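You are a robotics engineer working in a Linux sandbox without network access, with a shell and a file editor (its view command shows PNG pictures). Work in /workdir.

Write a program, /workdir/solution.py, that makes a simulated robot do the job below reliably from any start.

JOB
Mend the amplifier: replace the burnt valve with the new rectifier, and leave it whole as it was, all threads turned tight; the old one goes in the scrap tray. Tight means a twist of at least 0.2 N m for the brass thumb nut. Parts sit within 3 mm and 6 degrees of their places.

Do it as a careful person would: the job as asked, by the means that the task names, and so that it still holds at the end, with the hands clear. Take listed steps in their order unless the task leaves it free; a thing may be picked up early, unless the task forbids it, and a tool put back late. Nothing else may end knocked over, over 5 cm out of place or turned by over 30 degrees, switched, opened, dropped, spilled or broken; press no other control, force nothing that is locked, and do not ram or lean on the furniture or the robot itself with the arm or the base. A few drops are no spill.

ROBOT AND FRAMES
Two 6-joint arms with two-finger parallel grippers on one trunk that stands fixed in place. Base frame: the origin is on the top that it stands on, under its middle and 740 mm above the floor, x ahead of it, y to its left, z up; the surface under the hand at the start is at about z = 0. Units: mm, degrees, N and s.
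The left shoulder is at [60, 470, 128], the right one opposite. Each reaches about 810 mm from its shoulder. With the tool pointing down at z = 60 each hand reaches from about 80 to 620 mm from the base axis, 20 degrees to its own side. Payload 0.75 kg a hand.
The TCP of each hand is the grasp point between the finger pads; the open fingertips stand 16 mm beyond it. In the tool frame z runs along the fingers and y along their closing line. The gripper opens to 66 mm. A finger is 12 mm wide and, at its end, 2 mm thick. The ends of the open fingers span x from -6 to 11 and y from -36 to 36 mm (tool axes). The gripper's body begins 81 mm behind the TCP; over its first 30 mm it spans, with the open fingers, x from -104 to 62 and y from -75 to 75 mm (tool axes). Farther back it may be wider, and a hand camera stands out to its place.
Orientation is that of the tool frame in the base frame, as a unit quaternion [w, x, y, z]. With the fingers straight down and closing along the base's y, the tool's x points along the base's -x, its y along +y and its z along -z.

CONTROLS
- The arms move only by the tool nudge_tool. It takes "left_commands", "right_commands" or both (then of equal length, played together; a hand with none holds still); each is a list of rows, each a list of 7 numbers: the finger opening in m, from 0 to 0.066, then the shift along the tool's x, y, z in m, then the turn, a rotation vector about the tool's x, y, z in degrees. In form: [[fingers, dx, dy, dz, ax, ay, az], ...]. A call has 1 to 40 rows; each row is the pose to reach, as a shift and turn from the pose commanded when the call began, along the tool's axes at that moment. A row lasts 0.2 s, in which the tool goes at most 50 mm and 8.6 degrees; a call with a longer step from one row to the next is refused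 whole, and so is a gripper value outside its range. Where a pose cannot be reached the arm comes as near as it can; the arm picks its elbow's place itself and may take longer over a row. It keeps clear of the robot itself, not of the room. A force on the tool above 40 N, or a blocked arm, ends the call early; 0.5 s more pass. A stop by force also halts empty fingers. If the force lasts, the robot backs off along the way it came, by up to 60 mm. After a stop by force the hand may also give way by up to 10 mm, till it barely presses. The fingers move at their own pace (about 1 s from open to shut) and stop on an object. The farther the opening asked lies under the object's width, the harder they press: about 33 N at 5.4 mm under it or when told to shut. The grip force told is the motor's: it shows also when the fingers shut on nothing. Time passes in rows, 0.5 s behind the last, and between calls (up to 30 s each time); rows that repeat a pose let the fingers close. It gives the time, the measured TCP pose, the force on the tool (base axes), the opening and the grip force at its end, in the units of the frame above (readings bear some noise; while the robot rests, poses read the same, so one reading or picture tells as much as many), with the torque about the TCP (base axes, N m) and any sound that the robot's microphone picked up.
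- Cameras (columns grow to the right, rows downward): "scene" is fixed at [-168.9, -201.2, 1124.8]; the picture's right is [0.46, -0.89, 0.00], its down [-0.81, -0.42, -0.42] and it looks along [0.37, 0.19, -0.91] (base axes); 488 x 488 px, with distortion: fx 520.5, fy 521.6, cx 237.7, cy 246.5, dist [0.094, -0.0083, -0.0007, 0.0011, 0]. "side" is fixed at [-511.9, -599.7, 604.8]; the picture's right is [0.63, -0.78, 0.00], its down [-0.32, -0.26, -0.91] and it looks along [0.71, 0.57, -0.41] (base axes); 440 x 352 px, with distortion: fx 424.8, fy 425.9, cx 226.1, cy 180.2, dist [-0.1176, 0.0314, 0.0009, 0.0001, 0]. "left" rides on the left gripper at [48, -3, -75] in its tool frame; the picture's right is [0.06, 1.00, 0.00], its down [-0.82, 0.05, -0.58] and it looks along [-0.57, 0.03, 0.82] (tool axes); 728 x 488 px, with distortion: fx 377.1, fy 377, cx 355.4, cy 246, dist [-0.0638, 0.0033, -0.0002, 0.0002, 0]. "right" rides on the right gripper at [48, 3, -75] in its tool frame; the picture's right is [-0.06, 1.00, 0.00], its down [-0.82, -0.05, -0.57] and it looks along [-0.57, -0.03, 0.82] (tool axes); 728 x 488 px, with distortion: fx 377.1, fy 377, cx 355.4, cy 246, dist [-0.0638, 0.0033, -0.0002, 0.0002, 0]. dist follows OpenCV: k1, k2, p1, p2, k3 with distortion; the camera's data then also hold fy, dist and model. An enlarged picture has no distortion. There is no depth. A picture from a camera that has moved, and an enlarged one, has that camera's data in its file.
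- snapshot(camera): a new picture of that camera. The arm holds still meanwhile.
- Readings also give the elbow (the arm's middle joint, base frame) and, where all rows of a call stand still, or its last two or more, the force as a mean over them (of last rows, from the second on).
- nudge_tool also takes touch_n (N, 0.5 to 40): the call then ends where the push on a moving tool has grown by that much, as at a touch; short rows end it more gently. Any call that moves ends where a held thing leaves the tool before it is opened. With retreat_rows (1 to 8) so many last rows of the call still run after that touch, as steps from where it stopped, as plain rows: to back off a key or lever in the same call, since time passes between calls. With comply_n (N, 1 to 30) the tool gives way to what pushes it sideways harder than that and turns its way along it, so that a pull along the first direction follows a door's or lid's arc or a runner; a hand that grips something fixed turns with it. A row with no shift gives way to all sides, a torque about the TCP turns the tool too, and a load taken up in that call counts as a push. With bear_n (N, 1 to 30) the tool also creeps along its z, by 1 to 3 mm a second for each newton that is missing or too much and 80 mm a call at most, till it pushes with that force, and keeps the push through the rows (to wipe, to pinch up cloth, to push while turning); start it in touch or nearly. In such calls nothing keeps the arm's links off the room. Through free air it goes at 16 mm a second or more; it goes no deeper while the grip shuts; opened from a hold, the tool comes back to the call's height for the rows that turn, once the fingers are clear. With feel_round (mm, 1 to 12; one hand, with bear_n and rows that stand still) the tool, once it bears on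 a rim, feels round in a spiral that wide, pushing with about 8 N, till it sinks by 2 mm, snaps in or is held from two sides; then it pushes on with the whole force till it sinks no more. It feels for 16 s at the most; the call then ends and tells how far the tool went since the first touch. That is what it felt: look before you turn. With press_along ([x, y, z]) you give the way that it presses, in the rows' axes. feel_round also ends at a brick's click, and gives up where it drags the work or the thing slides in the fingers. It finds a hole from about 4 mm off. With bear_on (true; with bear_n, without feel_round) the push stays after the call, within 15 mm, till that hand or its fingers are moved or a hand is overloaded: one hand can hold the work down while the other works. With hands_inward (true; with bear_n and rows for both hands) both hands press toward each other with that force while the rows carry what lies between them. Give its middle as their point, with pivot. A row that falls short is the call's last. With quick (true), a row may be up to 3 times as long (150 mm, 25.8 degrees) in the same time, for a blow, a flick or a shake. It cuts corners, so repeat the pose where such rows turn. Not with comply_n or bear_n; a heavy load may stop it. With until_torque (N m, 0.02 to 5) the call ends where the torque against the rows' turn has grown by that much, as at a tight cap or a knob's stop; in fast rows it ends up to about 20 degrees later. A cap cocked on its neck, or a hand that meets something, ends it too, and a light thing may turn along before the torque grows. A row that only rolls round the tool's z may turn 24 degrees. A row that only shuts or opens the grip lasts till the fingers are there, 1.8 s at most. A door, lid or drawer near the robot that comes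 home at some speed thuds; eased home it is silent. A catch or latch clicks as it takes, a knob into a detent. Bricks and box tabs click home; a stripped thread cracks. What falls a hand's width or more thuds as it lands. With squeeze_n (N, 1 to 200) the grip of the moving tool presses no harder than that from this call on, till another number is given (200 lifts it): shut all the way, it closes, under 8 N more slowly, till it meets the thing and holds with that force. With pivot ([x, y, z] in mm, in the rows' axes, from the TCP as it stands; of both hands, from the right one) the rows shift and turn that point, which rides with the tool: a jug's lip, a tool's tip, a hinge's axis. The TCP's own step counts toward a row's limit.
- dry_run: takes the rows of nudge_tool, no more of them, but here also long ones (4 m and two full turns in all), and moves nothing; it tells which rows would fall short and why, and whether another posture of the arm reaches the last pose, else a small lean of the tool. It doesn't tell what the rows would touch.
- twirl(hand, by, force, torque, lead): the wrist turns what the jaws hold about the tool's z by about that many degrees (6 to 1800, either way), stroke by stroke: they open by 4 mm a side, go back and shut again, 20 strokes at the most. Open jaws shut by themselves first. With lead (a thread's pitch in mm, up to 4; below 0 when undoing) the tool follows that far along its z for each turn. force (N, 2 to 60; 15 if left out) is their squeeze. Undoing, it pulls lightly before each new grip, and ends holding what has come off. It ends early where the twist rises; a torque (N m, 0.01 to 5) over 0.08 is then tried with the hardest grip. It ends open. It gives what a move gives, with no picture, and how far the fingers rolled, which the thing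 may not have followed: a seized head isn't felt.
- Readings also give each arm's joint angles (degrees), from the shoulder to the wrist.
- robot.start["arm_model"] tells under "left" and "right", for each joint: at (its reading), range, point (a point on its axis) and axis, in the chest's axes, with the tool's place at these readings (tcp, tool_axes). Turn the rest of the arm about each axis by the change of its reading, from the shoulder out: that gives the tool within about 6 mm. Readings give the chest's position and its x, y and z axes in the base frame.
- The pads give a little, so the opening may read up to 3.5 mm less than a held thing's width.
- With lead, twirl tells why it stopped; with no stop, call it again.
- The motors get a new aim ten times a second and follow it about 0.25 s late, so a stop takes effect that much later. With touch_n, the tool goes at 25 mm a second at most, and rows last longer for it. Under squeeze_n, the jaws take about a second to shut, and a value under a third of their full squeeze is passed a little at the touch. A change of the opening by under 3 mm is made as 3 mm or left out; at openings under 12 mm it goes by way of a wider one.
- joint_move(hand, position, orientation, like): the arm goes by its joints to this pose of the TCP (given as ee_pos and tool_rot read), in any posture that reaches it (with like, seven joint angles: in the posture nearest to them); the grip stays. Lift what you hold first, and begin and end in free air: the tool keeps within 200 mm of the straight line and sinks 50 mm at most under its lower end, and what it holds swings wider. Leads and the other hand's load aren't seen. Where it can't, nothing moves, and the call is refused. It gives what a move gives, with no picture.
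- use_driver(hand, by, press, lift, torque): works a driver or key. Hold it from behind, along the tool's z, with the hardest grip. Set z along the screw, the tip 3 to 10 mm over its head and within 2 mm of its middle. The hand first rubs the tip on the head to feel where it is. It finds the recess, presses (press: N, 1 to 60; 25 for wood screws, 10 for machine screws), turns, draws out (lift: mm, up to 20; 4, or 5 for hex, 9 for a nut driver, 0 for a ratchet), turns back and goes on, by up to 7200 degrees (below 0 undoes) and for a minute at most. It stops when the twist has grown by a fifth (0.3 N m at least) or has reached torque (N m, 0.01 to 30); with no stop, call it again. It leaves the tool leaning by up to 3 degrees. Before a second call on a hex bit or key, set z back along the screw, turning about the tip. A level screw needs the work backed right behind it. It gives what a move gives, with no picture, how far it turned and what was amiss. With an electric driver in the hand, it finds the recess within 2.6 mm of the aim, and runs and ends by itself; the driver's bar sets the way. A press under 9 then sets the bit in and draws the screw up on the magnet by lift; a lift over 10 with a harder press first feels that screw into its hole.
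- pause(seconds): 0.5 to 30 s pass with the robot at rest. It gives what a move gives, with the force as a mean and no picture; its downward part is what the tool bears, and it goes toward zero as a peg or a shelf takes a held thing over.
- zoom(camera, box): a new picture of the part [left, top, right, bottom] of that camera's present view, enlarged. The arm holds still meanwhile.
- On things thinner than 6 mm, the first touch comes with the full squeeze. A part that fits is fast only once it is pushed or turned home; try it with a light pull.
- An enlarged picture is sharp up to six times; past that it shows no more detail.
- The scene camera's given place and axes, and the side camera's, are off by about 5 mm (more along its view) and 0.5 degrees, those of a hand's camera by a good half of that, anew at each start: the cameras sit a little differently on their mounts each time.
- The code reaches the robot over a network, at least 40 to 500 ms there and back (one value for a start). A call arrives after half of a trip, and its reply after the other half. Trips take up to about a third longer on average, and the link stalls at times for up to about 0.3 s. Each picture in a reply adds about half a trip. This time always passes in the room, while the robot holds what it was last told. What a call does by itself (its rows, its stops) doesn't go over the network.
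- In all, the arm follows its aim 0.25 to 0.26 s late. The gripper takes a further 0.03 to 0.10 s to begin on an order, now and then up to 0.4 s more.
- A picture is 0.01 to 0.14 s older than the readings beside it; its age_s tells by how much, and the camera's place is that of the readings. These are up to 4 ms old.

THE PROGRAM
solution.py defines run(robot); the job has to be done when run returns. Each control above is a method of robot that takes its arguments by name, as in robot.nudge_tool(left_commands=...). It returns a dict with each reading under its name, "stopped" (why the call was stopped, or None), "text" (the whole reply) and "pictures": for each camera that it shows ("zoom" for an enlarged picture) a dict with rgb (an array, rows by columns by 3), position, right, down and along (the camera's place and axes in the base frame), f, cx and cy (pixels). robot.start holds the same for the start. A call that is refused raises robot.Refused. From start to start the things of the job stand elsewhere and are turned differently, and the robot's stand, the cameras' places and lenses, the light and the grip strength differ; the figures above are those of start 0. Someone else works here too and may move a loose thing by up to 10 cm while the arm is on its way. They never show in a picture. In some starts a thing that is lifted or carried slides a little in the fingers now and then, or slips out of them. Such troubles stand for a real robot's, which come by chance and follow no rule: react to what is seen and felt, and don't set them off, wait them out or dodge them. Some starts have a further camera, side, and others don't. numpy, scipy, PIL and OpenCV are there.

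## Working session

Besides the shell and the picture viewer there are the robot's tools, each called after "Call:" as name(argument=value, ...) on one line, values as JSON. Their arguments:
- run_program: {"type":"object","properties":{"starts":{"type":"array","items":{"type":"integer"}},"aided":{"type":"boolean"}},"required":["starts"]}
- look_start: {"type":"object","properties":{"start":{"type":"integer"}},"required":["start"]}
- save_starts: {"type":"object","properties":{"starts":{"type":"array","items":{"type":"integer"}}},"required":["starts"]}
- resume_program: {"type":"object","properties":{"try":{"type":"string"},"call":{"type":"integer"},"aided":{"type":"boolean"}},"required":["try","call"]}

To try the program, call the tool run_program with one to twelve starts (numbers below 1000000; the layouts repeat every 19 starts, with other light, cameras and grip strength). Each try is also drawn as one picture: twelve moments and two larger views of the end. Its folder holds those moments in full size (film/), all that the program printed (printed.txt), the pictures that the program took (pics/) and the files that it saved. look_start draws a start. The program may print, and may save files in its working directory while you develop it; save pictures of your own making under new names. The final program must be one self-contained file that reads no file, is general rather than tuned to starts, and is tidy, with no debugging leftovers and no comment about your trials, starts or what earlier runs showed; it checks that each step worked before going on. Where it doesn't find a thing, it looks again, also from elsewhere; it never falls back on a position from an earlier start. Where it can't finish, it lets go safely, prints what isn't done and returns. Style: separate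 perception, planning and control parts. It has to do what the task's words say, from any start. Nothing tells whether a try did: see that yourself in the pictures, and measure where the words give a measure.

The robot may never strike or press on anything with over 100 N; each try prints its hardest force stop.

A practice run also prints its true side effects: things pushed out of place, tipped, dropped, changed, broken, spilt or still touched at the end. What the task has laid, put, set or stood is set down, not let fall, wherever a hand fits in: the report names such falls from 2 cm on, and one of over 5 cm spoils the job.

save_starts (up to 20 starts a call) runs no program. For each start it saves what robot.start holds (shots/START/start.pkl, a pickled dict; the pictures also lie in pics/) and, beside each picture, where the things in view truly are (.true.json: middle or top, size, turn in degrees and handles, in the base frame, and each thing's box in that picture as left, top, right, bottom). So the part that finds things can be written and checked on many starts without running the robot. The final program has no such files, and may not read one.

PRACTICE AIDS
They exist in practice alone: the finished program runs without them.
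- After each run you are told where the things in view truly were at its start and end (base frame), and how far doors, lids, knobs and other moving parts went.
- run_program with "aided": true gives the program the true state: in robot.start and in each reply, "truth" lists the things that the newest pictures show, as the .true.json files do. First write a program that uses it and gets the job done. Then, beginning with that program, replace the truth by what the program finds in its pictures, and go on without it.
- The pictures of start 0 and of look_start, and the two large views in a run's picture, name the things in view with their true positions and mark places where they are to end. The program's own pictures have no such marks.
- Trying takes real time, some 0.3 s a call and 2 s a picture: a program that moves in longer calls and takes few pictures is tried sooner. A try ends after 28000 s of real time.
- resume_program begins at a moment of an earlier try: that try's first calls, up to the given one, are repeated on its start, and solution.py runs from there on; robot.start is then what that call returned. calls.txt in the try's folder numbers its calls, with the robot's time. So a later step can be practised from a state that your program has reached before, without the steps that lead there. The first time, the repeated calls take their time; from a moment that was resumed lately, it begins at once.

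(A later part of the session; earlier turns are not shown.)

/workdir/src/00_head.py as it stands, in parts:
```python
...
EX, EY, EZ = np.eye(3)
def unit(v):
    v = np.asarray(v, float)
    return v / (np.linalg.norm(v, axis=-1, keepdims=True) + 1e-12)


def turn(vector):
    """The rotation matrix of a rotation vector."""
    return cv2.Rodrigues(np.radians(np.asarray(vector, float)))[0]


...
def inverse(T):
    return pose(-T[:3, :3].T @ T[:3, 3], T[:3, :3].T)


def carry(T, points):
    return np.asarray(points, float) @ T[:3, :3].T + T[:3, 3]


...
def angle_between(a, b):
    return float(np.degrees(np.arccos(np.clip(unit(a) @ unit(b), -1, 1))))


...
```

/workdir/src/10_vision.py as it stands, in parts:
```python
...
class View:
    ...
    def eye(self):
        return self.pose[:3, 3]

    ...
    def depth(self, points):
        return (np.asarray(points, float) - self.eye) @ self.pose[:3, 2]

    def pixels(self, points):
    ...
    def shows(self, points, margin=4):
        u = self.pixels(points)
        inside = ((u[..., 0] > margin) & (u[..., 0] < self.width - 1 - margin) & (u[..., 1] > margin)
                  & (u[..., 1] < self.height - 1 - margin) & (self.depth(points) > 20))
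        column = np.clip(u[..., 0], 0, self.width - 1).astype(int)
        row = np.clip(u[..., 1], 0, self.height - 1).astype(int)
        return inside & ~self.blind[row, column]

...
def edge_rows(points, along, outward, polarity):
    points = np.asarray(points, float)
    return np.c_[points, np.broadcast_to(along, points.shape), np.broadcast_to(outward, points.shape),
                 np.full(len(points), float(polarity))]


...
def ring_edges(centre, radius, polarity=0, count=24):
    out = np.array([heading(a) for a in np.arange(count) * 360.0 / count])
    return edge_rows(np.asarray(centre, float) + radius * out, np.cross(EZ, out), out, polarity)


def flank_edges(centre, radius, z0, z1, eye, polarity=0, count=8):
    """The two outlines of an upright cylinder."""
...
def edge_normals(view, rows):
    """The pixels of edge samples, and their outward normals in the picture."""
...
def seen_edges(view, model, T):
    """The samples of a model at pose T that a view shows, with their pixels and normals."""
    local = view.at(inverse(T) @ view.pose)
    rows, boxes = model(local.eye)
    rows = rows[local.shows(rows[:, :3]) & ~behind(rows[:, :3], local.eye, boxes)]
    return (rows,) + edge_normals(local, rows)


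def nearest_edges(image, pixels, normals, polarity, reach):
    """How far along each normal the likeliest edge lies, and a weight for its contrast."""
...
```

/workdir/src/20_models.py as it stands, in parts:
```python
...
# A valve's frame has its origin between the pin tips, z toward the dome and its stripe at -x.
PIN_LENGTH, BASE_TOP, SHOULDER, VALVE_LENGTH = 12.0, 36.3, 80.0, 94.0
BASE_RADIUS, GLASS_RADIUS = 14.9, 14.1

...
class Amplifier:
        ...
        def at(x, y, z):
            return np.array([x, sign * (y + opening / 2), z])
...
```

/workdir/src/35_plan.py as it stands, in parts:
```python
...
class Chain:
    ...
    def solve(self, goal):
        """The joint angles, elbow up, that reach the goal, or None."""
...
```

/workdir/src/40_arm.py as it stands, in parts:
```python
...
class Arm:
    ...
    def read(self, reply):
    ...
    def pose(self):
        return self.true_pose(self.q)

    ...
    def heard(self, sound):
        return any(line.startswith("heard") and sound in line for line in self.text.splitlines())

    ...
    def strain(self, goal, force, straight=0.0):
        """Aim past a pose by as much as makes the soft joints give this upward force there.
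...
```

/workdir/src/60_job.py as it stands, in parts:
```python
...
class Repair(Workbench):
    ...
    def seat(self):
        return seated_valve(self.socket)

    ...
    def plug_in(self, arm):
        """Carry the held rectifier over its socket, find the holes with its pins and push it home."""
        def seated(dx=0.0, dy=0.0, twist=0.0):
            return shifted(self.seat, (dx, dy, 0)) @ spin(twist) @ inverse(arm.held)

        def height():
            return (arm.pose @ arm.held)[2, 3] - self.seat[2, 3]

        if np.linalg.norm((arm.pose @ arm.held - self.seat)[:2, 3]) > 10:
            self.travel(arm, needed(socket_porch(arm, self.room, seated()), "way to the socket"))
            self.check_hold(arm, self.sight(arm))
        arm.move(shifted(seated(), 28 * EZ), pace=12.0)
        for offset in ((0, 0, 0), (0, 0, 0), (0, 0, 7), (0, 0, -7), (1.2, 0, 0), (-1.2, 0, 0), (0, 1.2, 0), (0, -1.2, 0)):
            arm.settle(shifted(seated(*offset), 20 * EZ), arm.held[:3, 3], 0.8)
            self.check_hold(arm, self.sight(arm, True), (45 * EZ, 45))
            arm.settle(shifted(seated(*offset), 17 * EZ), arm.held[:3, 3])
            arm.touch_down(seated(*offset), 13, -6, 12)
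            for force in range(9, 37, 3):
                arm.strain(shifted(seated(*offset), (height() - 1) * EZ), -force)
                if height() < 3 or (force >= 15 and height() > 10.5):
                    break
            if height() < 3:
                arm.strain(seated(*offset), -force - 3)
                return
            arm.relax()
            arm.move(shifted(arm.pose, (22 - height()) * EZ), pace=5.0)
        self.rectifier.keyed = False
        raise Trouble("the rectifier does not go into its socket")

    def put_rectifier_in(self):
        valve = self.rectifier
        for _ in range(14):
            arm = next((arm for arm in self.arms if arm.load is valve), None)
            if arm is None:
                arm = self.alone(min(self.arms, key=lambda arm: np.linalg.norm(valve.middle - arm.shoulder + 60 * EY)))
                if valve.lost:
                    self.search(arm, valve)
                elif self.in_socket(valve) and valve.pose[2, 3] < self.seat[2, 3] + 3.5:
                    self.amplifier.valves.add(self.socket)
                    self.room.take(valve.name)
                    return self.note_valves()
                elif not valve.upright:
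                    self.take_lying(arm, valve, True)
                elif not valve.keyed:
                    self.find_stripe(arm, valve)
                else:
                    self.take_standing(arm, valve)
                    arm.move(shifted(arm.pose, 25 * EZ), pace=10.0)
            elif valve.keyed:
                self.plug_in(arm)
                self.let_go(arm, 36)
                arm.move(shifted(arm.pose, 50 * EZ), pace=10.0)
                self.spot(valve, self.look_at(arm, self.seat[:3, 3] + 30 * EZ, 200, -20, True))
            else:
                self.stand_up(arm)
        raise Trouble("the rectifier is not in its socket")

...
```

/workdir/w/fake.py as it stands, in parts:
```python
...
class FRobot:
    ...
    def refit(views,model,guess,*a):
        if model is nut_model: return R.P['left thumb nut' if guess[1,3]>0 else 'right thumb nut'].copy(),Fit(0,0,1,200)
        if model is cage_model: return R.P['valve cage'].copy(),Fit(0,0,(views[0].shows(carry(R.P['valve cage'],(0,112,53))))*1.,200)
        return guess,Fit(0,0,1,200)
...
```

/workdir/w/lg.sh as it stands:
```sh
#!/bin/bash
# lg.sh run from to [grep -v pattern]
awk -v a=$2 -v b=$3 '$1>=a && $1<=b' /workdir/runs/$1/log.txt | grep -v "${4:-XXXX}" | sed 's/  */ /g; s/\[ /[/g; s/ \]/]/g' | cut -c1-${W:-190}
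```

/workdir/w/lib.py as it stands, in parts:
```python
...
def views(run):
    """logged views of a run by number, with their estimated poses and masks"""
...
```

```bash
cd /workdir; grep -n "STEP" runs/024_start45/log.txt | cut -c1-80; W=170 w/lg.sh 024_start45 240 335 'settle\|>travel\|pic \|>rest' | cut -d' ' -f2- | grep -v "^[0-9]* [0-9]* *\. .*w 66.[0-9] gf" | head -150
```

```text
1:   0     0 #### STEP 0 find the amplifier
9:   2     6 #### STEP 1 look over the bench
67:  19    40 #### STEP 2 take the left thumb nut off
152:  64   272 #### STEP 3 take the right thumb nut off
261: 124   512 #### STEP 4 take the cage off
340: 158   562 #### STEP 5 put the burnt valve in the scrap tray
425: 194   621 #### STEP 6 put the new rectifier in
615: 272   728 #### STEP 7 put the cage back
744: 335   808 #### STEP 8 screw the right thumb nut tight
1020: 501  1187 #### STEP 9 screw the left thumb nut tight
240 692 . l [-68.7 11.2 171.3] z [-0.3 0.3] f-96.3 F [-2.7 8.6 -3.2] Tz -0.09 w 26.5 gf 30.6 
241 694 . l [-54.2 -2.4 155.8] z [-0.1 0.] f-59.7 F [0.3 -2.1 2.3] Tz -0.05 w 26.5 gf 31.0 
242 694 sight L True 0.88/132 moved [-0.2 -0.1 0. -0. 0.1 -0.]
242 694 >check_hold L pic41
242 694 =check_hold -> True held T([0.9 0.6 71.3] b120.2 z[-0.3 -0.8 -1.]) at T([-54.8 -1.5 83.2] b0.1 z[-0.3 -0.8 1.]) 
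242 694 fits 0.67/77 0.53/60 0.68/80 0.58/63 0.67/77 0.68/78 0.46/53
243 696 . l [0.6 2.1 147.5] z [-0.6 -0.3] f-59.7 F [-3.5 9.1 -2.3] Tz 0.08 w 26.5 gf 31.4 
244 697 . l [0.4 -1.8 146.2] z [-0.7 -1.3] f-59.7 F [-0.2 -1.5 2.8] Tz 0.10 w 26.5 gf 31.3 
245 698 . l [1.2 -0.3 143.5] z [-0.6 -0.6] f-59.8 F [0.3 0.2 2.6] Tz -0.08 w 26.5 gf 30.7 
246 698 sight L True 0.85/142 moved [0. 0.1 0. -0. -0. -0.]
246 698 >check_hold L pic42 ([0. 0. 45.],45)
247 698 =check_hold -> True held T([1.1 0.8 70.4] b120.2 z[0.3 -1. -1.]) at T([0.2 0.4 72.5] b-0.1 z[-0.4 0.3 1.]) 
247 698 fits 0.70/80 0.58/64 0.63/73 0.57/62 0.39/46 0.69/79 0.37/43 0.69/79
248 700 . l [0.7 -0.7 138.8] z [-0.9 -0.1] f-59.9 F [-3.6 8.4 -3.5] Tz 0.07 w 26.5 gf 31.0 
249 701 . l [1.7 -1.6 138.7] z [-0.9 -0.2] f-59.9 F [-4.5 8.9 -2.2] Tz 0.08 w 26.5 gf 31.1 
250 702 . l [1.8 -1.8 138.8] z [-0.8 -0.2] f-59.9 F [-4.4 7.7 -2.8] Tz 0.05 w 26.5 gf 31.0 
251 703 . l [1.9 -1.9 138.9] z [-0.8 -0.3] f-59.9 F [-1.4 3.3 -0.9] Tz 0.03 w 26.5 gf 31.2 
252 704 . l [1.1 -1.3 138.8] z [-1.1 -0.1] f-60.0 F [-2.4 6.5 -1.8] Tz 0.01 w 26.5 gf 31.3 
252 704 >touch_down L T([1.1 -1.1 122.4] b120.2 z[-1. -0.2 -1.]) 13 -6 12
253 705 . l [1.4 -1.4 136.9] z [-1. -0.2] f-59.9 F [2.8 -7.3 1.2] Tz -0.06 w 26.5 gf 31.1 
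254 706 . l [1.4 -0.9 133.2] z [-0.9 -0.3] f-59.9 F [2.5 -5.6 7.1] Tz -0.10 w 26.5 gf 30.4 
255 707 . l [1.3 -0.8 133.2] z [-0.8 -0.3] f-59.9 F [0.1 2. 5.9] Tz -0.07 w 26.5 gf 31.3 
255 707 =touch_down -> 10.81 
255 707 >strain L T([1.1 -1.1 132.2] b120.2 z[-1. -0.2 -1.]) -9
256 708 . l [1.4 -0.8 132.9] z [-0.8 -0.3] f-59.9 F [1.2 -1.2 9.3] Tz -0.02 w 26.5 gf 30.8 
256 708 >strain L T([1.1 -1.1 131.9] b120.2 z[-1. -0.2 -1.]) -12
257 709 . l [1.5 -0.9 131.] z [-0.9 -0.3] f-59.8 F [0.7 -0.5 10.1] Tz -0.01 w 26.5 gf 30.9 
257 709 >strain L T([1.1 -1.1 130.] b120.2 z[-1. -0.2 -1.]) -15
258 710 . l [1.2 -0.9 129.7] z [-0.9 -0.3] f-59.8 F [2.8 0.5 14.7] Tz -0.08 w 26.5 gf 30.4 
258 710 >strain L T([1.1 -1.1 128.7] b120.2 z[-1. -0.2 -1.]) -18
259 712 . l [1.8 -1. 128.7] z [-1.1 -0.4] f-59.8 F [-0.2 2.6 17.7] Tz -0.02 w 26.5 gf 30.8 
259 712 >strain L T([1.1 -1.1 127.7] b120.2 z[-1. -0.2 -1.]) -21
260 712 . l [1.5 -0.9 124.9] z [-1.1 -0.3] f-59.8 F [2.5 -4.5 18.3] Tz -0.06 w 26.5 gf 31.4 heard: snap
260 712 >strain L T([1.1 -1.1 122.4] b120.2 z[-1. -0.2 -1.]) -24
261 714 . l [1.2 -0.8 124.9] z [-1.2 -0.5] f-59.7 F [2.9 -3.1 29.2] Tz -0.01 w 26.5 gf 30.7 
261 714 >let_go L 36
262 715 . l [1. -0.8 124.8] z [-1. -0.6] f-59.8 F [0.6 0.4 -0.5] Tz -0.09 w 26.5 gf 30.9 
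263 716 . l [1. -0.7 124.8] z [-1. -0.5] f-59.9 F [0.8 -0.9 1.] Tz -0.06 w 27.4 gf 4.5 
264 717 . l [0.3 -0.6 124.] z [-1.2 -0.6] f-59.8 F [0.6 -1.1 0.2] Tz 0.06 w 34.3 gf 0.0 
265 719 . l [0.2 -0.1 167.9] z [-1.5 -0.] f-59.9 F [-0.4 1. -3.7] Tz -0.01 w 34.3 gf 0.1 
265 719 >look_at L [0. 0. 82.] 200 -20 True
267 721 sight L True 0.80/386 moved [0. 0.1 0.5 -0.1 0. -0.]
267 721 =look_at -> pic44 
267 721 =spot rectifier pic44 -> False mid [-0.1 0.3 101.3] true [0. 0. 99.] yaw -90.0 tilt 0 
267 721 fits 0.82/95 0.19/15 0.50/36 0.23/28 0.26/33 0.29/36 0.28/35
267 721 >search L rectifier
267 721 >look_at L [-0.1 0.3 60.] 330 -68.87
269 726 sight L True 0.79/358 moved [0. -0.2 -0.2 0.1 0. 0.]
269 726 =look_at -> pic45 
269 726 =spot rectifier pic45 -> True mid [-0.5 0.7 103.3] true [0. 0. 99.] yaw -90.0 tilt 0 
269 726 fits 0.81/96
269 726 >find_stripe L rectifier
271 728 sight L True 0.69/266 moved [0.1 -0.1 -0. -0. -0. -0.]
271 728 =spot rectifier pic46 -> True mid [-0.5 1.2 102.5] true [0. 0. 99.] yaw -90.0 tilt 0 
271 728 fits 0.74/89
272 728 =stripe_bearing pic47 T([-0.2 0.9 55.4] b-0.0 z[-0. -0. 1.]) -> 172.89 
272 728 #### STEP 7 put the cage back
273 732 >take_cage 
273 732 >look_at R [-193.4 -253. 54.5] 280 150.00
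276 738 sight R True 1.00/73 moved [0.3 0.2 0.3 0.1 0.2 0.1]
276 738 =look_at -> pic48 
276 738 =spot valve cage pic48 -> True mid [-193.7 -253. 56.9] true [-194. -252. 53.] yaw -30.0 tilt 0 
276 738 fits 0.88/131
276 738 >approach R valve cage 45
276 738 =cage_grip R valve cage -> T([0. 0. 143.] b-90.0 z[0. 14.8 -1.]) 
278 740 sight R False 0.00/0 0.00/0 moved [0. 0. 0. 0. 0. 0.]
278 740 =spot valve cage pic49 -> True mid [-193. -252.9 54.8] true [-194. -252. 53.] yaw -30.0 tilt 0 
278 740 fits 1.00/102
278 740 =approach -> T([-192.6 -252.7 94.8] b-30.2 z[-13.4 7.1 -1.]) 
278 740 >close_in R T([-192.6 -252.7 94.8] b-30.2 z[-13.4 7.1 -1.]) 36 0.60
285 749 >grasp R valve cage
286 750 . r [-192.4 -252.3 95.4] z [-13.4 7.1] f149.7 F [0.9 0.9 6.8] Tz -0.02 w 53.6 gf 33.3 
286 750 >lift_cage 
287 752 . r [-192.2 -254. 122.] z [-13.4 6.9] f149.7 F [1.7 0.6 -6.6] Tz 0.04 w 53.6 gf 32.5 
288 752 sight R False 0.00/0 0.00/0 moved [0. 0. 0. 0. 0. 0.]
288 752 >check_hold R pic50
288 752 =check_hold -> True held T([36. -0.3 138.9] b-90.1 z[-14.7 0.2 -1.]) at T([-194.5 -255.4 -21.5] b60.0 z[0.6 0.4 1.]) 
288 752 fits 0.61/63 0.61/63 0.41/44 0.15/15 0.61/63 0.28/28 0.15/15
290 756 sight L True 0.90/412 moved [0.6 0.2 -0.3 0.1 -0. 0.1]
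291 761 . r [0.7 1. 254.1] z [-0.8 14.4] f89.7 F [-4.4 -14.9 -8.7] Tz 0.10 w 53.6 gf 33.4 
291 761 >lower_cage 
292 761 sight R False 0.00/0 0.00/0 moved [0. 0. 0. 0. 0. 0.]
292 761 >check_hold R pic52
292 761 =check_hold -> True held T([36.2 -0.7 139.] b-90.2 z[-14.9 0.3 -1.]) at T([-0.9 -0.2 110.2] b0.0 z[0.6 0.7 1.]) 
292 761 fits 0.73/76 0.73/76 0.38/41 0.20/20 0.73/76 0.53/54 0.14/15
292 761 >watch_cage 
293 761 sight L True 0.92/370 moved [0.1 -0.2 0. -0. 0. -0.1]
294 761 =watch_cage -> 1.55 
294 761 fits 0.84/225 0.77/290
295 766 . r [-0.8 2.6 157.5] z [-1.1 13.9] f90.1 F [5.7 16.4 0.7] Tz -0.09 w 53.6 gf 32.4 
296 767 . r [-0.3 0.8 160.3] z [-0.6 14.9] f90.1 F [4.7 15.2 1.] Tz 0.07 w 53.6 gf 33.2 
297 768 . r [0.2 -0.2 160.1] z [-0.6 14.9] f89.9 F [4.8 15.7 0.6] Tz 0.10 w 53.6 gf 32.3 
298 769 . r [0.3 -0.4 160.2] z [-0.6 14.9] f89.9 F [4.6 14.1 0.3] Tz 0.10 w 53.6 gf 33.2 
299 770 . r [0.3 -0.5 160.4] z [-0.6 14.9] f89.9 F [4. 11.7 -0.5] Tz 0.11 w 53.6 gf 33.2 
300 771 . r [0.5 0.4 160.9] z [-0.6 15.2] f89.7 F [4.8 13.9 0.6] Tz 0.07 w 53.6 gf 32.8 
301 772 . r [0.5 0.1 161.] z [-0.5 15.2] f89.7 F [2.3 7.9 -1.6] Tz -0.10 w 53.6 gf 33.0 
302 774 . r [0.5 -0. 161.1] z [-0.6 15.2] f89.8 F [2.4 9.7 -0.9] Tz -0.12 w 53.6 gf 33.1 
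302 774 >watch_cage 
303 774 sight L True 0.97/220 moved [0.2 -0.2 0.3 -0.1 0. -0.1]
304 774 =watch_cage -> 1.00 
304 774 fits 0.75/168 0.64/213
305 776 . r [-0.2 -0.5 161.1] z [-0.8 15.] f90.3 F [2. 6.4 -2.3] Tz -0.10 w 53.6 gf 32.9 
306 777 . r [0.7 0.6 160.8] z [-0.6 15.4] f90.2 F [5.3 15.2 1.] Tz -0.07 w 53.6 gf 33.0 
307 778 . r [0.7 0.4 160.9] z [-0.6 15.4] f90.2 F [4.8 14.5 0.6] Tz -0.09 w 53.6 gf 33.1 
308 779 . r [0. -1.8 160.7] z [-0.7 14.8] f90.3 F [0.8 1.5 -5.2] Tz -0.07 w 53.6 gf 33.5 
309 780 . r [0.9 0.6 161.4] z [-0.5 15.5] f90.3 F [2.6 8.6 -1.2] Tz -0.07 w 53.6 gf 32.5 
310 781 . r [0.7 0.1 161.5] z [-0.5 15.4] f90.3 F [1.8 7.2 -1.9] Tz -0.05 w 53.6 gf 33.3 
310 781 >watch_cage 
311 781 sight L True 0.96/218 moved [0.2 0.1 0.1 0. 0. -0.]
312 781 =watch_cage -> 0.67 
312 781 fits 0.78/177 0.69/233
313 783 . r [-0.5 -1. 161.7] z [-0.9 15.1] f90.2 F [0.2 1.2 -4.9] Tz 0.05 w 53.6 gf 33.0 
314 784 . r [0.8 0.4 162.2] z [-0.5 15.5] f90.2 F [1.9 5.8 -1.7] Tz 0.06 w 53.6 gf 32.7 
315 785 . r [-0.3 0.2 162.4] z [-0.8 15.5] f90.1 F [0.5 3.6 -2.5] Tz 0.05 w 53.6 gf 32.7 
316 786 . r [1.2 -0.2 162.5] z [-0.4 15.4] f90.1 F [3. 7.5 -1.] Tz 0.11 w 53.6 gf 33.0 
317 788 . r [-0.3 1.4 163.] z [-0.8 15.9] f90.0 F [4.5 12.5 0.4] Tz 0.09 w 53.6 gf 32.5 
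318 789 . r [-0.1 -0.2 162.4] z [-0.7 15.4] f90.0 F [2.9 8. -1.7] Tz 0.10 w 53.6 gf 33.1 
318 789 >touch_down R T([-0.2 0.8 143.5] b-89.9 z[-0.5 15. -1.]) 12 7
319 790 . r [0.2 -0. 159.7] z [-0.4 15.5] f90.0 F [2.5 5.3 1.9] Tz 0.10 w 53.6 gf 33.4 
320 791 . r [-0.4 -0.5 155.] z [-0.3 14.8] f90.0 F [-0.4 -4.6 -1.3] Tz 0.06 w 53.6 gf 32.6 
321 792 . r [-0.3 -0.3 153.9] z [-0.3 14.7] f90.0 F [0. -1.7 0.3] Tz -0.08 w 53.6 gf 32.9 
322 792 . r [-0. 0.5 153.8] z [-0.2 14.9] f90.0 F [-0.7 1.8 1.2] Tz -0.11 w 53.6 gf 33.4 
323 793 . r [0.1 0.7 151.7] z [-0.2 14.9] f90.0 F [0.3 2.2 1.5] Tz -0.06 w 53.6 gf 33.1 
324 794 . r [0. 0.4 148.7] z [-0.2 14.8] f90.0 F [0.4 3.1 1.8] Tz -0.04 w 53.6 gf 32.7 
325 795 . r [0.1 0.8 147.3] z [-0.2 14.8] f90.0 F [0.3 1.6 2.] Tz -0.05 w 53.6 gf 33.0 
326 796 . r [0. 0.5 144.5] z [-0.3 14.8] f90.1 F [0.5 3.6 2.] Tz -0.09 w 53.6 gf 33.5 
327 797 . r [0.1 0.6 143.5] z [-0.4 14.9] f90.4 F [2.9 7. 8.9] Tz -0.01 w 53.6 gf 33.0 
327 797 =touch_down -> 0.02 
327 797 >let_go R 66.00 T([0. 0. 0.] b0.0 z[0. 0. 1.])
328 798 . r [0.2 -0.1 143.9] z [-0.4 14.7] f90.3 F [0.3 -1.6 -2.1] Tz 0.09 w 53.6 gf 33.3 
329 799 . r [0.3 -0.2 143.9] z [-0.3 14.7] f90.4 F [0.9 1.7 -1.7] Tz 0.09 w 53.8 gf 4.7 
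330 801 . r [0.5 -0.2 144.] z [-0.2 14.7] f90.4 F [0.9 1.4 -0.8] Tz 0.07 w 61.0 gf 0.1 
333 807 >check_cage R
335 808 sight R True 0.85/162 moved [-0.2 0.3 -0.2 -0. -0. -0.1]
335 808 =spot valve cage pic59 -> True mid [0. 0.1 103.5] true [0. 0. 103.] yaw -90.0 tilt 0 
335 808 fits 0.97/258
335 808 #### STEP 8 screw the right thumb nut tight
335 808 >take_nut R right thumb nut
335 808 >approach R right thumb nut 55
335 808 =nut_grip R right thumb nut -> T([-75.4 -187.7 20.6] b-90.0 z[0. 0. -1.]) 
```

```bash
cd /workdir; export OMP_NUM_THREADS=1; cat > /tmp/a.py <<'E'
exec(open('/workdir/w/lib.py').read())
S=[]
for run in sorted(glob.glob('/workdir/runs/02[34]_*')):
    V=views(run.split('/')[-1]); n=0
    for l in V.L:
        if 'amplifier chassis' not in l['truth'] or not l.get('sighted'): continue
        A=np.r_[np.array(l['truth']['amplifier chassis']['centre'][:2])-[40,0],0]
        for name in('rectifier','burnt valve'):
            t=l['truth'].get(name)
            if t is None or l['load'] or t['tilt']>1 or l['amp']['cage'] is not None: continue
            c=np.array(t['centre'])-A; c[2]=47 if c[2]<50 else 99
            if np.linalg.norm(c-l['pose'][:3,3])>260 or (name=='rectifier' and l['parts']['rectifier'][2,2]<.9): continue
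            v=V[l['no']]; T=pose(c-47*EZ)
            T2,f=refit([v],valve_model,T,[5,5,2,.5,.5,0]); 
            if f.support<.6: continue
            T3,f3=refit([v],valve_model,T,[.3,.3,4,.3,.3,0],12)
            rows,px,n=seen_edges(v,valve_model,T2); off,w=nearest_edges(v.image,px,n,rows[:,9],3); mm=off*v.depth(carry(T2,rows[:,:3]))/v.focal[0]
            g={'flank':(rows[:,5]>.99)&(rows[:,2]<37),'glass':(rows[:,5]>.99)&(rows[:,2]>37),'dome':(rows[:,5]<.99)&(rows[:,2]>79),'low':abs(rows[:,2]-12)<.01,'top':abs(rows[:,2]-36.3)<.01}
            print(run[-2:],l['no'],name[:4],'a%2d'%angle_between(v.eye-c,EZ),(T2-T)[:3,3].round(1),'z%.1f'%(T3-T)[2,3],' '.join('%s %.2f'%(k,np.median(mm[m&(w>.3)])) for k,m in g.items() if (m&(w>.3)).sum()>3))
E
python3 /tmp/a.py | head -50
```

```text
19 24 burn a17 [0.3 0.1 0.5] z2.0 flank -0.33 glass 0.46 dome 0.05 low 0.17 top -0.57
19 25 burn a19 [-0.2  0.2  2.1] z2.5 flank -0.01 glass 0.30 dome 0.00 low 0.04 top -0.08
19 32 rect a67 [-0.1  0.5  0.7] z0.4 flank -0.20 glass 0.17 dome 0.49 top 0.01
26 24 burn a28 [-0.4 -0.4  2. ] z1.8 flank -0.18 glass 0.06 dome 0.08 low 0.08 top -0.20
26 25 burn a21 [-0.4 -0.4  3.1] z2.9 flank -0.12 glass 0.13 dome 0.07 low -0.00 top 0.13
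26 38 burn a17 [-0.3 -0.6  2.1] z2.9 flank 0.00 glass 0.35 dome 0.03 low 0.11 top -0.08
33 24 burn a17 [ 0.4 -0.  -0.1] z1.2 flank -0.25 glass 0.55 dome -0.00 low 0.15 top -0.58
33 25 burn a18 [-0.2  0.1  1.8] z2.2 flank -0.02 glass 0.42 dome 0.01 low 0.05 top -0.03
33 27 burn a18 [-0.3  0.2  2.6] z2.9 flank -0.02 glass 0.37 dome 0.01 low 0.04 top -0.05
33 38 rect a88 [-0.6  2.1 -1. ] z-1.1 flank -0.31 glass 0.22 dome -0.00 top 0.01
38 24 burn a16 [0.5 0.2 0.7] z2.9 flank -0.41 glass 0.44 dome 0.04 low 0.21 top -0.37
38 25 burn a19 [-0.1  0.2  1.8] z2.2 flank -0.07 glass 0.31 dome 0.04 low 0.05 top -0.05
38 32 rect a67 [-0.2  0.9  0.9] z0.5 flank -0.26 glass 0.26 dome 0.36 top 0.02
38 33 rect a32 [-0.   0.5  2.1] z1.9 flank -0.40 glass 0.17 dome 0.09 low 0.05 top -0.26
38 35 rect a32 [1.  0.4 1.2] z2.2 flank -0.17 glass 0.40 dome -0.04 low 0.68 top -0.14
38 43 rect a17 [-0.4  0.2  2.9] z3.1 flank -0.17 glass 0.12 dome 0.21 low 0.01 top 0.51
38 47 rect a25 [-0.3 -0.1  1.2] z0.8 flank 0.09 glass -0.05 dome -0.04 low -0.05 top 0.05
38 49 rect a42 [-0.2  1.1  2.1] z1.1 flank 0.12 glass 0.34 dome 0.07 low -0.09 top 0.19
38 51 rect a25 [-0.8 -0.1  2.9] z1.0 flank 0.03 glass 0.08 dome 0.08 low -0.04 top 0.18
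38 53 rect a30 [-0.3  0.4  2. ] z1.9 flank -0.04 glass 0.19 dome 0.20 low 0.01 top 0.05
39 24 burn a 5 [-0.1  0.3 -1.3] z-1.4 flank 0.28 glass -0.24 dome -0.04
39 25 burn a 5 [-0.   0.2 -1.2] z-1.1 flank 0.34 glass -0.28 dome -0.03
39 26 burn a 5 [ 0.8 -1.5 -1.6] z-1.5 flank -0.19 glass 0.39 dome -0.07
39 27 burn a 5 [-0.1  0.3 -1.3] z-1.5 flank 0.24 glass -0.20 dome -0.03
39 28 burn a 5 [-0.2  0.3 -1.5] z-1.7 flank 0.34 glass -0.21 dome -0.05
45 25 burn a29 [-0.1 -0.1  1.8] z2.3 flank -0.15 glass 0.15 dome -0.05 low 0.17 top -0.43
45 26 burn a23 [-0.2 -0.1  1.6] z1.8 flank -0.18 glass 0.06 dome 0.07 low 0.00 top 0.04
45 33 rect a43 [-0.6  0.2  1.1] z-0.2 flank -0.21 glass -0.31 dome 0.25 low -0.15 top 0.12
45 34 rect a31 [0.  0.7 2.2] z1.7 flank -0.11 glass 0.18 dome 0.08 low 0.01 top -0.08
45 36 rect a32 [-0.6 -0.8  1.8] z1.4 flank -0.37 glass 0.35 dome 0.02 low 0.21 top -0.83
45 38 rect a31 [ 0.7 -0.6  1.6] z0.9 flank -0.20 glass -0.05 dome 0.09 low -0.04 top 0.04
45 44 rect a18 [-0.5  0.3  2.7] z2.6 flank -0.24 glass 0.11 dome 0.06 low 0.01 top 0.53
45 46 rect a30 [-0.3  0.8  2.6] z2.0 flank -0.16 glass 0.04 dome 0.04 low 0.03 top 0.04
52 24 burn a17 [-0.1  0.1  1.6] z2.1 flank -0.28 glass 0.49 dome 0.11 low 0.05 top 0.10
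52 25 burn a17 [-0.2  0.1  1.8] z2.4 flank 0.01 glass 0.33 dome 0.02 low 0.10 top -0.13
```

```bash
cd /workdir; export OMP_NUM_THREADS=1; cat > /tmp/a.py <<'E'
exec(open('/workdir/w/lib.py').read())
S=[]
for run in sorted(glob.glob('/workdir/runs/02[34]_*')):
    V=views(run.split('/')[-1]); n=0
    for l in V.L:
        if 'amplifier chassis' not in l['truth'] or not l.get('sighted'): continue
        A=np.r_[np.array(l['truth']['amplifier chassis']['centre'][:2])-[40,0],0]
        for name in('rectifier','burnt valve'):
            t=l['truth'].get(name)
            if t is None or l['load'] or t['tilt']>1 or l['amp']['cage'] is not None: continue
            c=np.array(t['centre'])-A; c[2]=47 if c[2]<50 else 99
            if np.linalg.norm(c-l['pose'][:3,3])>260 or (name=='rectifier' and l['parts']['rectifier'][2,2]<.9): continue
            v=V[l['no']]; T=pose(c-47*EZ)
            T2,f=refit([v],valve_model,T,[5,5,2,.5,.5,0]); 
            if f.support>.6 and angle_between(v.eye-c,EZ)>10: S.append((v,T,name))
def model(p):
    gr,dr,dz,br,lo,hi=p
    def m(eye):
        rows=[flank_edges((0,0),br,13,35,eye,0,12)]
        for z in(lo,hi):
            rim=ring_edges((0,0,z),br,0,60); rows.append(rim[(rim[:,6:9]*unit(eye-rim[:,:3])).sum(1)>.05])
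        middle=dz*EZ; sight=unit(eye-middle); near=dr/np.linalg.norm(eye-middle); side=unit(np.cross(sight,EZ))
        around=np.array([turn(sight*a)@side for a in range(0,360,10)]); out=around*np.sqrt(1-near**2)+near*sight
        dome=edge_rows(middle+dr*out,np.cross(sight,around),out,0)
        return np.vstack(rows+[flank_edges((0,0),gr,40,80,eye,0,14),dome[out[:,2]>0]]),[]
    return m
from scipy.optimize import least_squares
p=np.array([14.3,14.3,80,14.9,12,36.3])
for it in range(4):
    J=[];R=[];Wt=[]; Z=[]
    for v,T,name in S:
        T2,f=refit([v],model(p),T,[1,1,.01,.01,.01,0],8); Z.append(refit([v],model(p),T,[5,5,4,.5,.5,0],20)[0][2,3]-T[2,3])
        loc=v.at(inverse(T2)@v.pose); rows=model(p)(loc.eye)[0]; ok=loc.shows(rows[:,:3]); px,n=edge_normals(loc,rows); off,w=nearest_edges(v.image,px,n,rows[:,9],3)
        cols=[]
        for e in np.eye(6):
            r2=model(p+1e-4*e)(loc.eye)[0]
            if len(r2)!=len(rows): break
            cols.append(((loc.pixels(r2[:,:3])-px)*n).sum(1)/1e-4)
        else:
            w=w*ok/(.25+off**2); X=np.stack([((loc.pixels(rows[:,:3]+1e-3*e)-px)*n).sum(1)/1e-3 for e in(EX,EY)],1); A=np.stack(cols,1)
            P=lambda Y:Y-X@np.linalg.solve(X.T@(X*w[:,None]),X.T@(Y*w[:,None]))
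            J.append(P(A)); R.append(P(off[:,None])[:,0]); Wt.append(w)
    print(p,'z bias %.2f sd %.2f'%(np.mean(Z),np.std(Z)))
    J,R,Wt=map(np.concatenate,(J,R,Wt)); p=p+1.5*np.linalg.solve(J.T@(J*Wt[:,None]),J.T@(R*Wt))
print(p,np.round(Z,1))
E
python3 /tmp/a.py | head -50
```

```text
[14.3 14.3 80.  14.9 12.  36.3] z bias 1.49 sd 0.97
[14.44 14.41 80.1  14.9  11.08 35.91] z bias 0.77 sd 0.97
[14.53 14.45 80.17 14.93 10.5  35.66] z bias 0.30 sd 1.00
[14.58 14.47 80.18 14.95 10.25 35.56] z bias 0.06 sd 1.03
[14.62 14.48 80.16 14.97 10.12 35.48] [-2.1  0.9  0.4 -0.5  1.1  0.5 -2.9  0.9  1.3 -0.7 -1.9  0.9  0.4 -0.2 -0.8  0.8  1.5 -0.3  1.4  0.9 -0.4  1.  -0.3 -0.2 -0.3 -0.3  0.   0.5 -0.5  0.6]
```

```bash
cd /workdir; python3 - <<'E'
p='src/20_models.py'; s=open(p).read()
s=s.replace("12.0, 36.3, 80.0, 94.0","12.0, 36.0, 80.0, 94.0").replace("BASE_RADIUS, GLASS_RADIUS = 14.9, 14.1","BASE_RADIUS, GLASS_RADIUS = 15.0, 14.5")
open(p,'w').write(s)
p='src/60_job.py'; s=open(p).read()
s=s.replace('''                if height() < 3 or (force >= 15 and height() > 10.5):
                    break
            if height() < 3:
                arm.strain(seated(*offset), -force - 3)
                return
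''','''                if height() < 2.5 or arm.heard("snap"):
                    arm.strain(seated(*offset), -force - 3)
                    return
                if force >= 15 and height() > 9.8:
                    break
''').replace("valve.pose[2, 3] < self.seat[2, 3] + 3.5","valve.pose[2, 3] < self.seat[2, 3] + 4")
open(p,'w').write(s)
E
W=150 w/lg.sh 024_start45 336 505 '>travel\|pic \|>rest' | cut -d' ' -f2- | grep -v "^[0-9]* [0-9]* *\. .*w 66.[0-9] gf" | awk '/>settle/{s++} !/>settle|=settle/' | head -230 | cut -c1-130 | sed -n '1,60p;150,230p'
```

```text
336 812 . r [-74.2 -187.2 82.3] z [0.5 0.5] f89.7 F [0.9 1.2 2.9] Tz -0.09 w 43.9 gf 0.1 
337 812 sight R True 0.89/132 moved [0. 0.6 -0.5 -0.1 -0.1 0.1]
337 812 =spot right thumb nut pic60 -> True mid [-75.3 -187.4 6.6] true [-76. -188. 7.] yaw -55.0 tilt 0 
337 812 fits 1.00/72 1.00/72
337 812 =approach -> T([-75.3 -187.4 20.1] b-90.0 z[-0. -0. -1.]) 
338 814 . r [-76.6 -186.5 40.] z [-0.1 0.1] f90.1 F [0. 1.3 3.] Tz -0.05 w 39.8 gf 0.0 
338 814 >close_in R T([-75.3 -187.4 20.1] b-90.0 z[-0. -0. -1.]) 18
339 815 . r [-75.4 -187.2 38.8] z [0.2 -0.1] f90.0 F [0.8 2. 2.4] Tz 0.10 w 39.8 gf 0.0 
340 816 . r [-75.9 -187.7 20.2] z [0.1 -0.1] f89.9 F [0.2 1.6 3.4] Tz -0.06 w 39.8 gf 0.1 
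340 816 >grasp R right thumb nut
341 818 . r [-75.9 -187.5 19.8] z [0.1 -0.] f90.0 F [0. 3. 5.1] Tz -0.01 w 23.7 gf 33.0 
342 819 . r [-76.2 -190. 45.5] z [-0.1 -0.7] f90.0 F [-0.2 -0.6 -4.8] Tz -0.08 w 23.0 gf 32.7 
342 819 >start_nut R right thumb nut
343 821 . r [-0.3 -110.8 111.1] z [0.1 0.3] f104.6 F [-0.4 0.6 2.] Tz -0.11 w 23.0 gf 32.6 
344 821 sight R True 0.74/120 moved [-0.8 -0.2 1. 0.1 -0.2 0.]
344 821 >check_hold R pic61 ([0. 0. 13.],22)
345 821 =check_hold -> True held T([-1.8 0.4 19.9] b-90.1 z[-0.6 -0.3 -1.]) at T([-2.3 -109.6 90.] b14.7 z[-0. 0.5 1.]) 
345 821 fits 0.67/48 0.67/48 0.67/48 0.67/48 0.40/29 0.35/25 0.67/48 0.54/39
346 823 . r [0.1 -112.9 90.2] z [0.1 0.1] f105.6 F [-0.3 1.3 2.7] Tz -0.06 w 23.0 gf 32.6 
347 823 sight R True 0.84/116 moved [-0.4 0.4 -0.4 -0.2 -0. -0.]
348 825 . r [0.5 -112.9 86.1] z [-0.1 -0.1] f105.2 F [0.5 2.4 2.7] Tz 0.08 w 23.0 gf 32.9 
349 826 . r [1.3 -114.3 84.8] z [-0.1 -0.2] f105.1 F [0. 2.8 1.3] Tz 0.05 w 23.0 gf 33.5 
350 827 . r [0.2 -114.1 84.4] z [-0.4 -0.1] f104.9 F [-0.2 1.4 1.8] Tz -0.01 w 23.0 gf 32.9 
351 828 . r [0.9 -114.1 84.6] z [-0.5 -0.1] f104.7 F [-1.6 -1.3 1.] Tz -0.01 w 23.0 gf 33.1 
352 829 . r [2.6 -113.8 84.3] z [-0. 0.1] f104.7 F [1.1 1.1 2.2] Tz 0.05 w 23.0 gf 32.9 
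353 830 . r [1.4 -113.5 84.] z [-0.3 0.1] f104.6 F [-0.2 1.8 1.4] Tz 0.07 w 23.0 gf 33.2 
354 831 . r [1.4 -113.6 83.9] z [-0.3 0.1] f104.6 F [1. 3.8 0.8] Tz 0.06 w 23.0 gf 32.8 
354 831 >touch_down R T([0.8 -113.6 78.9] b-75.0 z[-0. 0. -1.]) 4.50 6 1.50
355 832 . r [1.9 -114.5 84.] z [-0.2 -0.1] f104.8 F [-0.4 -3.5 0.1] Tz -0.12 w 23.0 gf 32.9 
356 833 . r [1.4 -112.6 83.1] z [-0.1 0.2] f105.0 F [2.3 0.6 2.4] Tz 0.02 w 23.0 gf 33.7 
357 834 . r [1.5 -112.2 81.6] z [-0. 0.3] f105.0 F [1.5 1.4 2.5] Tz -0.02 w 23.0 gf 32.6 
358 835 . r [0.6 -112.4 80.] z [-0.1 0.3] f105.0 F [1.2 1.4 2.7] Tz -0.03 w 23.0 gf 32.9 
359 836 . r [0.3 -112.7 79.1] z [-0.1 0.2] f105.0 F [-0.5 -2.5 7.8] Tz 0.01 w 23.0 gf 32.3 
359 836 =touch_down -> 0.21 
359 836 >let_go R 31.00 T([0. -112. 59.] b0.0 z[0. 0. 1.])
360 837 . r [0.4 -112.6 79.1] z [-0.1 0.2] f105.0 F [-1.3 -3.3 -4.3] Tz 0.00 w 23.0 gf 33.5 
361 838 . r [0.6 -113. 79.2] z [-0.1 0.1] f105.4 F [-0.7 -1.7 -1.2] Tz 0.09 w 23.7 gf 3.8 
362 839 . r [-0. -113.2 79.5] z [-0.2 -0.] f105.4 F [-3.3 -6.2 -1.4] Tz 0.04 w 30.8 gf 0.1 
362 839 >screw_down R right thumb nut
362 839 >nut_height R right thumb nut
363 839 sight R True 0.79/104 moved [-0.3 0.3 -0. -0.2 -0. -0.1]
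364 839 =nut_height -> 58.38 
364 839 fits 0.69/50
365 852 . r [-1. -111.4 79.3] z [-0.2 0.1] f104.5 F [-0.5 2. -0.2] Tz -0.06 w 31.5 gf 0.1 
366 866 . r [-1.1 -112.2 79.5] z [-0.2 -0.2] f104.6 F [-2.1 -5.4 -0.9] Tz -0.11 w 31.1 gf 0.0 
367 879 . r [-1. -111.1 79.5] z [-0.2 0.2] f104.7 F [0.4 2.5 -0.5] Tz -0.02 w 30.8 gf 0.0 
368 892 . r [-1. -111.7 79.4] z [-0.3 0.] f104.6 F [-1. -1.6 -0.6] Tz -0.10 w 30.6 gf 0.1 
369 893 . r [-0. -110.5 79.] z [0. 0.4] f105.1 F [0.4 1.1 2.8] Tz -0.12 w 30.6 gf 0.1 
370 894 . r [0.5 -111.6 77.4] z [0.3 0.2] f105.2 F [1.7 1.9 2.2] Tz 0.02 w 30.6 gf 0.1 
371 905 . r [-0.6 -112.8 74.3] z [-0. -0.4] f104.1 F [-0.6 -1.3 0.7] Tz -0.04 w 31.3 gf 0.1 
371 905 >nut_height R right thumb nut
372 905 sight R True 0.79/100 moved [-0.2 0.4 -0. -0.1 -0. 0.1]
373 905 =nut_height -> 56.60 
373 905 fits 0.64/46
374 906 . r [-1.7 -112.3 74.] z [-0.4 -0.5] f105.1 F [-0.1 2. -3.2] Tz -0.07 w 31.3 gf 0.1 
375 908 . r [-0.6 -112.2 74.3] z [-0.3 -0.3] f105.1 F [2.5 8. -0.9] Tz 0.00 w 31.3 gf 0.1 
376 908 . r [1.2 -111.5 75.6] z [0.2 0.1] f105.1 F [4. 8.6 -0.1] Tz 0.06 w 31.3 gf 0.1 
377 910 . r [0.7 -112.4 75.7] z [0. -0.] f104.9 F [2.1 6.8 -2.2] Tz 0.08 w 31.3 gf 0.1 
378 921 . r [0.5 -113.7 76.6] z [0. -0.2] f103.8 F [1.7 5. -2.3] Tz -0.09 w 31.1 gf 0.1 
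379 932 . r [-0.7 -113.9 77.3] z [-0.2 -0.3] f103.8 F [0. 0. -1.8] Tz -0.10 w 31.3 gf 0.2 
441 1086 . r [-1.1 -112.5 71.1] z [0.1 -0.7] f75.2 F [-1.7 -4. -0.1] Tz 0.00 w 30.8 gf 0.1 
442 1087 . r [-0.7 -111.8 71.1] z [0.2 -0.6] f103.6 F [1.1 3.6 0.3] Tz -0.07 w 30.8 gf 0.0 
442 1087 =wrench -> False 
442 1087 >wrench R 19.00 7.50 0.15
443 1089 . r [-0. -112.2 71.] z [0.3 -0.7] f104.0 F [0.4 -3.6 -0.9] Tz -0.06 w 23.7 gf 31.2 
444 1091 . r [-0.6 -112.4 71.] z [0.1 -0.6] f74.9 F [0.9 1.4 0.7] Tz 0.17 w 23.7 gf 31.2 
445 1092 . r [-0.9 -112.2 70.9] z [0. -0.5] f74.7 F [0.4 0.3 -0.2] Tz 0.11 w 30.8 gf 0.0 
446 1094 . r [-0.6 -112.2 71.1] z [0.2 -0.7] f103.8 F [-0.1 -2. -1.1] Tz -0.13 w 30.8 gf 0.0 
446 1094 =wrench -> False 
446 1094 >wrench R 19.00 7.50 0.15
447 1096 . r [-0.2 -112. 71.1] z [0.1 -0.5] f104.0 F [0.5 2.2 0.7] Tz -0.16 w 23.9 gf 32.2 
448 1098 . r [-1. -112.7 71.1] z [0.1 -0.6] f74.9 F [2.1 4.2 4.4] Tz 0.12 w 23.9 gf 31.4 
449 1100 . r [-1.2 -113.1 71.] z [0.1 -0.8] f74.9 F [-1.8 -5.3 -0.9] Tz 0.00 w 30.8 gf 0.1 
450 1101 . r [-0.8 -112.1 71.1] z [0.1 -0.6] f104.0 F [-0.5 -1.4 -0.9] Tz -0.10 w 30.8 gf 0.1 
450 1101 =wrench -> False 
450 1101 >wrench R 19.00 7.50 0.15
451 1103 . r [-0.1 -112.1 71.1] z [0.2 -0.6] f104.7 F [1.1 1.5 0.6] Tz -0.14 w 23.0 gf 20.1 
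452 1106 . r [-0.7 -112.4 71.] z [0.1 -0.6] f75.3 F [-1. -4.2 0.4] Tz 0.11 w 23.0 gf 20.2 
453 1107 . r [-0.9 -112.7 71.] z [0. -0.7] f75.3 F [-1.9 -4.5 -0.6] Tz 0.01 w 30.8 gf 0.0 
454 1108 . r [-0.5 -111.6 71.1] z [0.1 -0.5] f103.6 F [1.9 5. -0.4] Tz -0.04 w 30.8 gf 0.1 
454 1108 =wrench -> False 
454 1108 >wrench R 19.00 7.50 0.15
455 1110 . r [0.1 -112.2 71.1] z [0.2 -0.6] f104.0 F [1.7 2.6 0.] Tz -0.09 w 23.9 gf 32.5 
456 1113 . r [-0.6 -112.4 71.1] z [0.1 -0.6] f75.0 F [2.1 1.9 2.2] Tz 0.15 w 23.9 gf 32.3 
457 1114 . r [-0.9 -111.9 70.9] z [-0.1 -0.4] f74.8 F [2.1 1.2 0.8] Tz 0.10 w 30.8 gf 0.1 
458 1115 . r [0.2 -112. 70.9] z [0.2 -0.6] f103.8 F [0.6 1.6 -0.7] Tz -0.09 w 30.8 gf 0.0 
458 1115 =wrench -> False 
458 1115 >wrench R 19.00 7.50 0.15
459 1116 . r [-0.9 -111.8 70.9] z [-0.1 -0.5] f105.1 F [1.2 5.4 -2.5] Tz -0.07 w 30.8 gf 0.0 
460 1117 . r [-0.5 -110.7 73.9] z [0.1 0.2] f105.2 F [2.1 7.2 -0.9] Tz -0.06 w 30.8 gf 0.0 
461 1118 . r [0.5 -112.4 75.2] z [0.2 0.2] f105.2 F [1.6 7.9 -0.8] Tz -0.05 w 30.8 gf 0.1 
462 1120 . r [-0.1 -112.9 75.4] z [0.2 0.] f105.3 F [3.4 9.4 0.2] Tz 0.06 w 23.7 gf 31.7 
463 1122 . r [-1.4 -113.9 74.9] z [-0.1 0.] f75.7 F [1.1 5.5 0.] Tz 0.09 w 23.2 gf 29.9 
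464 1124 . r [-1.6 -114.7 75.] z [-0.1 -0.2] f75.8 F [-2.2 -3.7 -0.8] Tz -0.01 w 31.3 gf 0.1 
465 1126 . r [0. -113.4 75.2] z [0.4 0.] f103.8 F [0.9 3.9 -2.2] Tz -0.11 w 31.3 gf 0.1 
465 1126 =wrench -> False 
465 1126 >wrench R 19.00 7.50 0.15
466 1127 . r [0.2 -113.3 75.3] z [0.2 0.2] f104.4 F [0.5 4.3 -0.5] Tz -0.02 w 23.0 gf 20.3 
467 1130 . r [-1. -113.8 75.3] z [0.1 0.1] f75.3 F [1.8 6.1 -0.1] Tz 0.18 w 23.0 gf 19.3 
468 1132 . r [-1.1 -114.6 75.4] z [0.1 -0.1] f75.3 F [-1.8 -2.9 -0.9] Tz -0.05 w 31.1 gf 0.2 
469 1133 . r [-0.1 -113.3 75.4] z [0.3 0.1] f103.6 F [2.5 7. -1.] Tz -0.11 w 31.1 gf 0.0 
469 1133 =wrench -> False 
469 1133 >wrench R 19.00 7.50 0.15
470 1135 . r [0.5 -113.7 75.5] z [0.3 0.1] f104.4 F [0.4 0.3 -0.2] Tz -0.02 w 23.7 gf 30.4 
471 1138 . r [-1. -114.2 75.5] z [0.1 0.1] f75.2 F [1.7 5.3 -0.2] Tz 0.20 w 23.5 gf 30.3 
472 1140 . r [-1.1 -114.8 75.5] z [0.1 -0.1] f75.1 F [-1.5 -4. -1.] Tz 0.02 w 31.5 gf 0.0 
473 1141 . r [-0.3 -113.8 75.5] z [0.3 0.1] f103.6 F [0.7 3.4 -1.3] Tz -0.08 w 31.5 gf 0.0 
473 1141 =wrench -> False 
473 1141 >wrench R 19.00 7.50 0.15
474 1142 . r [-0.1 -113.4 75.7] z [0.3 0.2] f104.6 F [-0.4 -2. -0.8] Tz -0.14 w 31.5 gf 0.1 
475 1143 . r [0.3 -111.2 76.] z [0.4 0.9] f104.7 F [-0.1 3. -1.3] Tz -0.06 w 31.5 gf 0.1 
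476 1145 . r [-0.7 -110.9 76.] z [0.2 0.9] f104.6 F [1.3 4.3 0.2] Tz -0.15 w 23.7 gf 31.9 
477 1146 . r [-0.6 -111.5 76.2] z [0.3 0.9] f81.5 F [-0.7 -2. 0.] Tz -0.27 w 23.0 gf 19.2 stopped in row 4 (right hand): the torqu
478 1148 . r [-0.5 -111.5 76.1] z [0.3 0.9] f81.7 F [-2. -3.4 -0.3] Tz -0.17 w 23.0 gf 19.2 
479 1149 . r [-0.7 -110.9 76.] z [0.3 1.] f82.1 F [0.4 2.4 0.2] Tz -0.10 w 30.8 gf 0.0 
480 1150 . r [-0.8 -111. 76.] z [0.2 1.] f104.7 F [-0.7 0.8 0.6] Tz -0.05 w 30.8 gf 0.1 
480 1150 =wrench -> True 
480 1150 >nut_height R right thumb nut
481 1150 sight R True 0.80/103 moved [0. 0.1 -0. -0. -0. 0.1]
482 1150 =nut_height -> 51.74 
482 1150 fits 0.62/44
482 1150 >wrench R 0 2.50 0.33
483 1152 . r [-0.6 -111. 76.] z [0.2 0.9] f104.9 F [-1.3 -2.2 0.3] Tz -0.07 w 24.4 gf 32.8 
484 1158 . r [-0.5 -112.2 75.9] z [0.4 0.7] f76.0 F [0.6 -0.3 1.9] Tz 0.28 w 22.8 gf 33.2 
485 1159 . r [-0.8 -111.7 75.9] z [0.3 0.8] f75.4 F [-0.1 1.3 -0.1] Tz 0.11 w 30.6 gf 0.0 
486 1160 . r [-0.9 -111.4 75.6] z [0.2 0.7] f104.2 F [0.2 0. 0.1] Tz -0.06 w 30.6 gf 0.1 
486 1160 =wrench -> False 
486 1160 >wrench R 0 2.50 0.33
487 1161 . r [-0.4 -111.2 75.6] z [0.2 0.9] f104.4 F [1. 3.3 2.] Tz -0.05 w 24.4 gf 33.1 
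488 1168 . r [-0.7 -112.3 75.7] z [0.3 0.6] f75.5 F [-1.2 -3.6 -0.1] Tz 0.32 w 22.8 gf 33.1 
489 1169 . r [-1.1 -112. 75.7] z [0.2 0.6] f75.2 F [-0.7 -2.7 -0.7] Tz 0.07 w 30.6 gf 0.1 
490 1170 . r [-0.9 -111.5 75.7] z [0.2 0.7] f103.9 F [-0.1 0.8 0.1] Tz -0.04 w 30.6 gf 0.0 
490 1170 =wrench -> False 
490 1170 >wrench R 0 2.50 0.33
491 1171 . r [-0.4 -111.3 75.7] z [0.3 0.8] f104.4 F [0.9 2.9 1.4] Tz -0.12 w 24.4 gf 32.9 
492 1176 . r [-0.7 -111.9 75.7] z [0.4 0.8] f75.1 F [1.8 3.1 2.6] Tz 0.19 w 22.8 gf 32.6 
493 1177 . r [-0.9 -112.8 75.9] z [0.3 0.5] f75.1 F [-2.1 -3.6 -0.5] Tz 0.00 w 30.6 gf 0.0 
494 1178 . r [-1. -110.7 75.7] z [0.3 0.9] f104.1 F [-0.7 1. 0.3] Tz -0.11 w 30.6 gf 0.1 
494 1178 =wrench -> False 
494 1178 >wrench R 0 2.50 0.27
495 1180 . r [-0.6 -110.9 75.7] z [0.3 0.9] f104.4 F [-0.5 -2. -0.6] Tz -0.03 w 24.2 gf 32.7 
```

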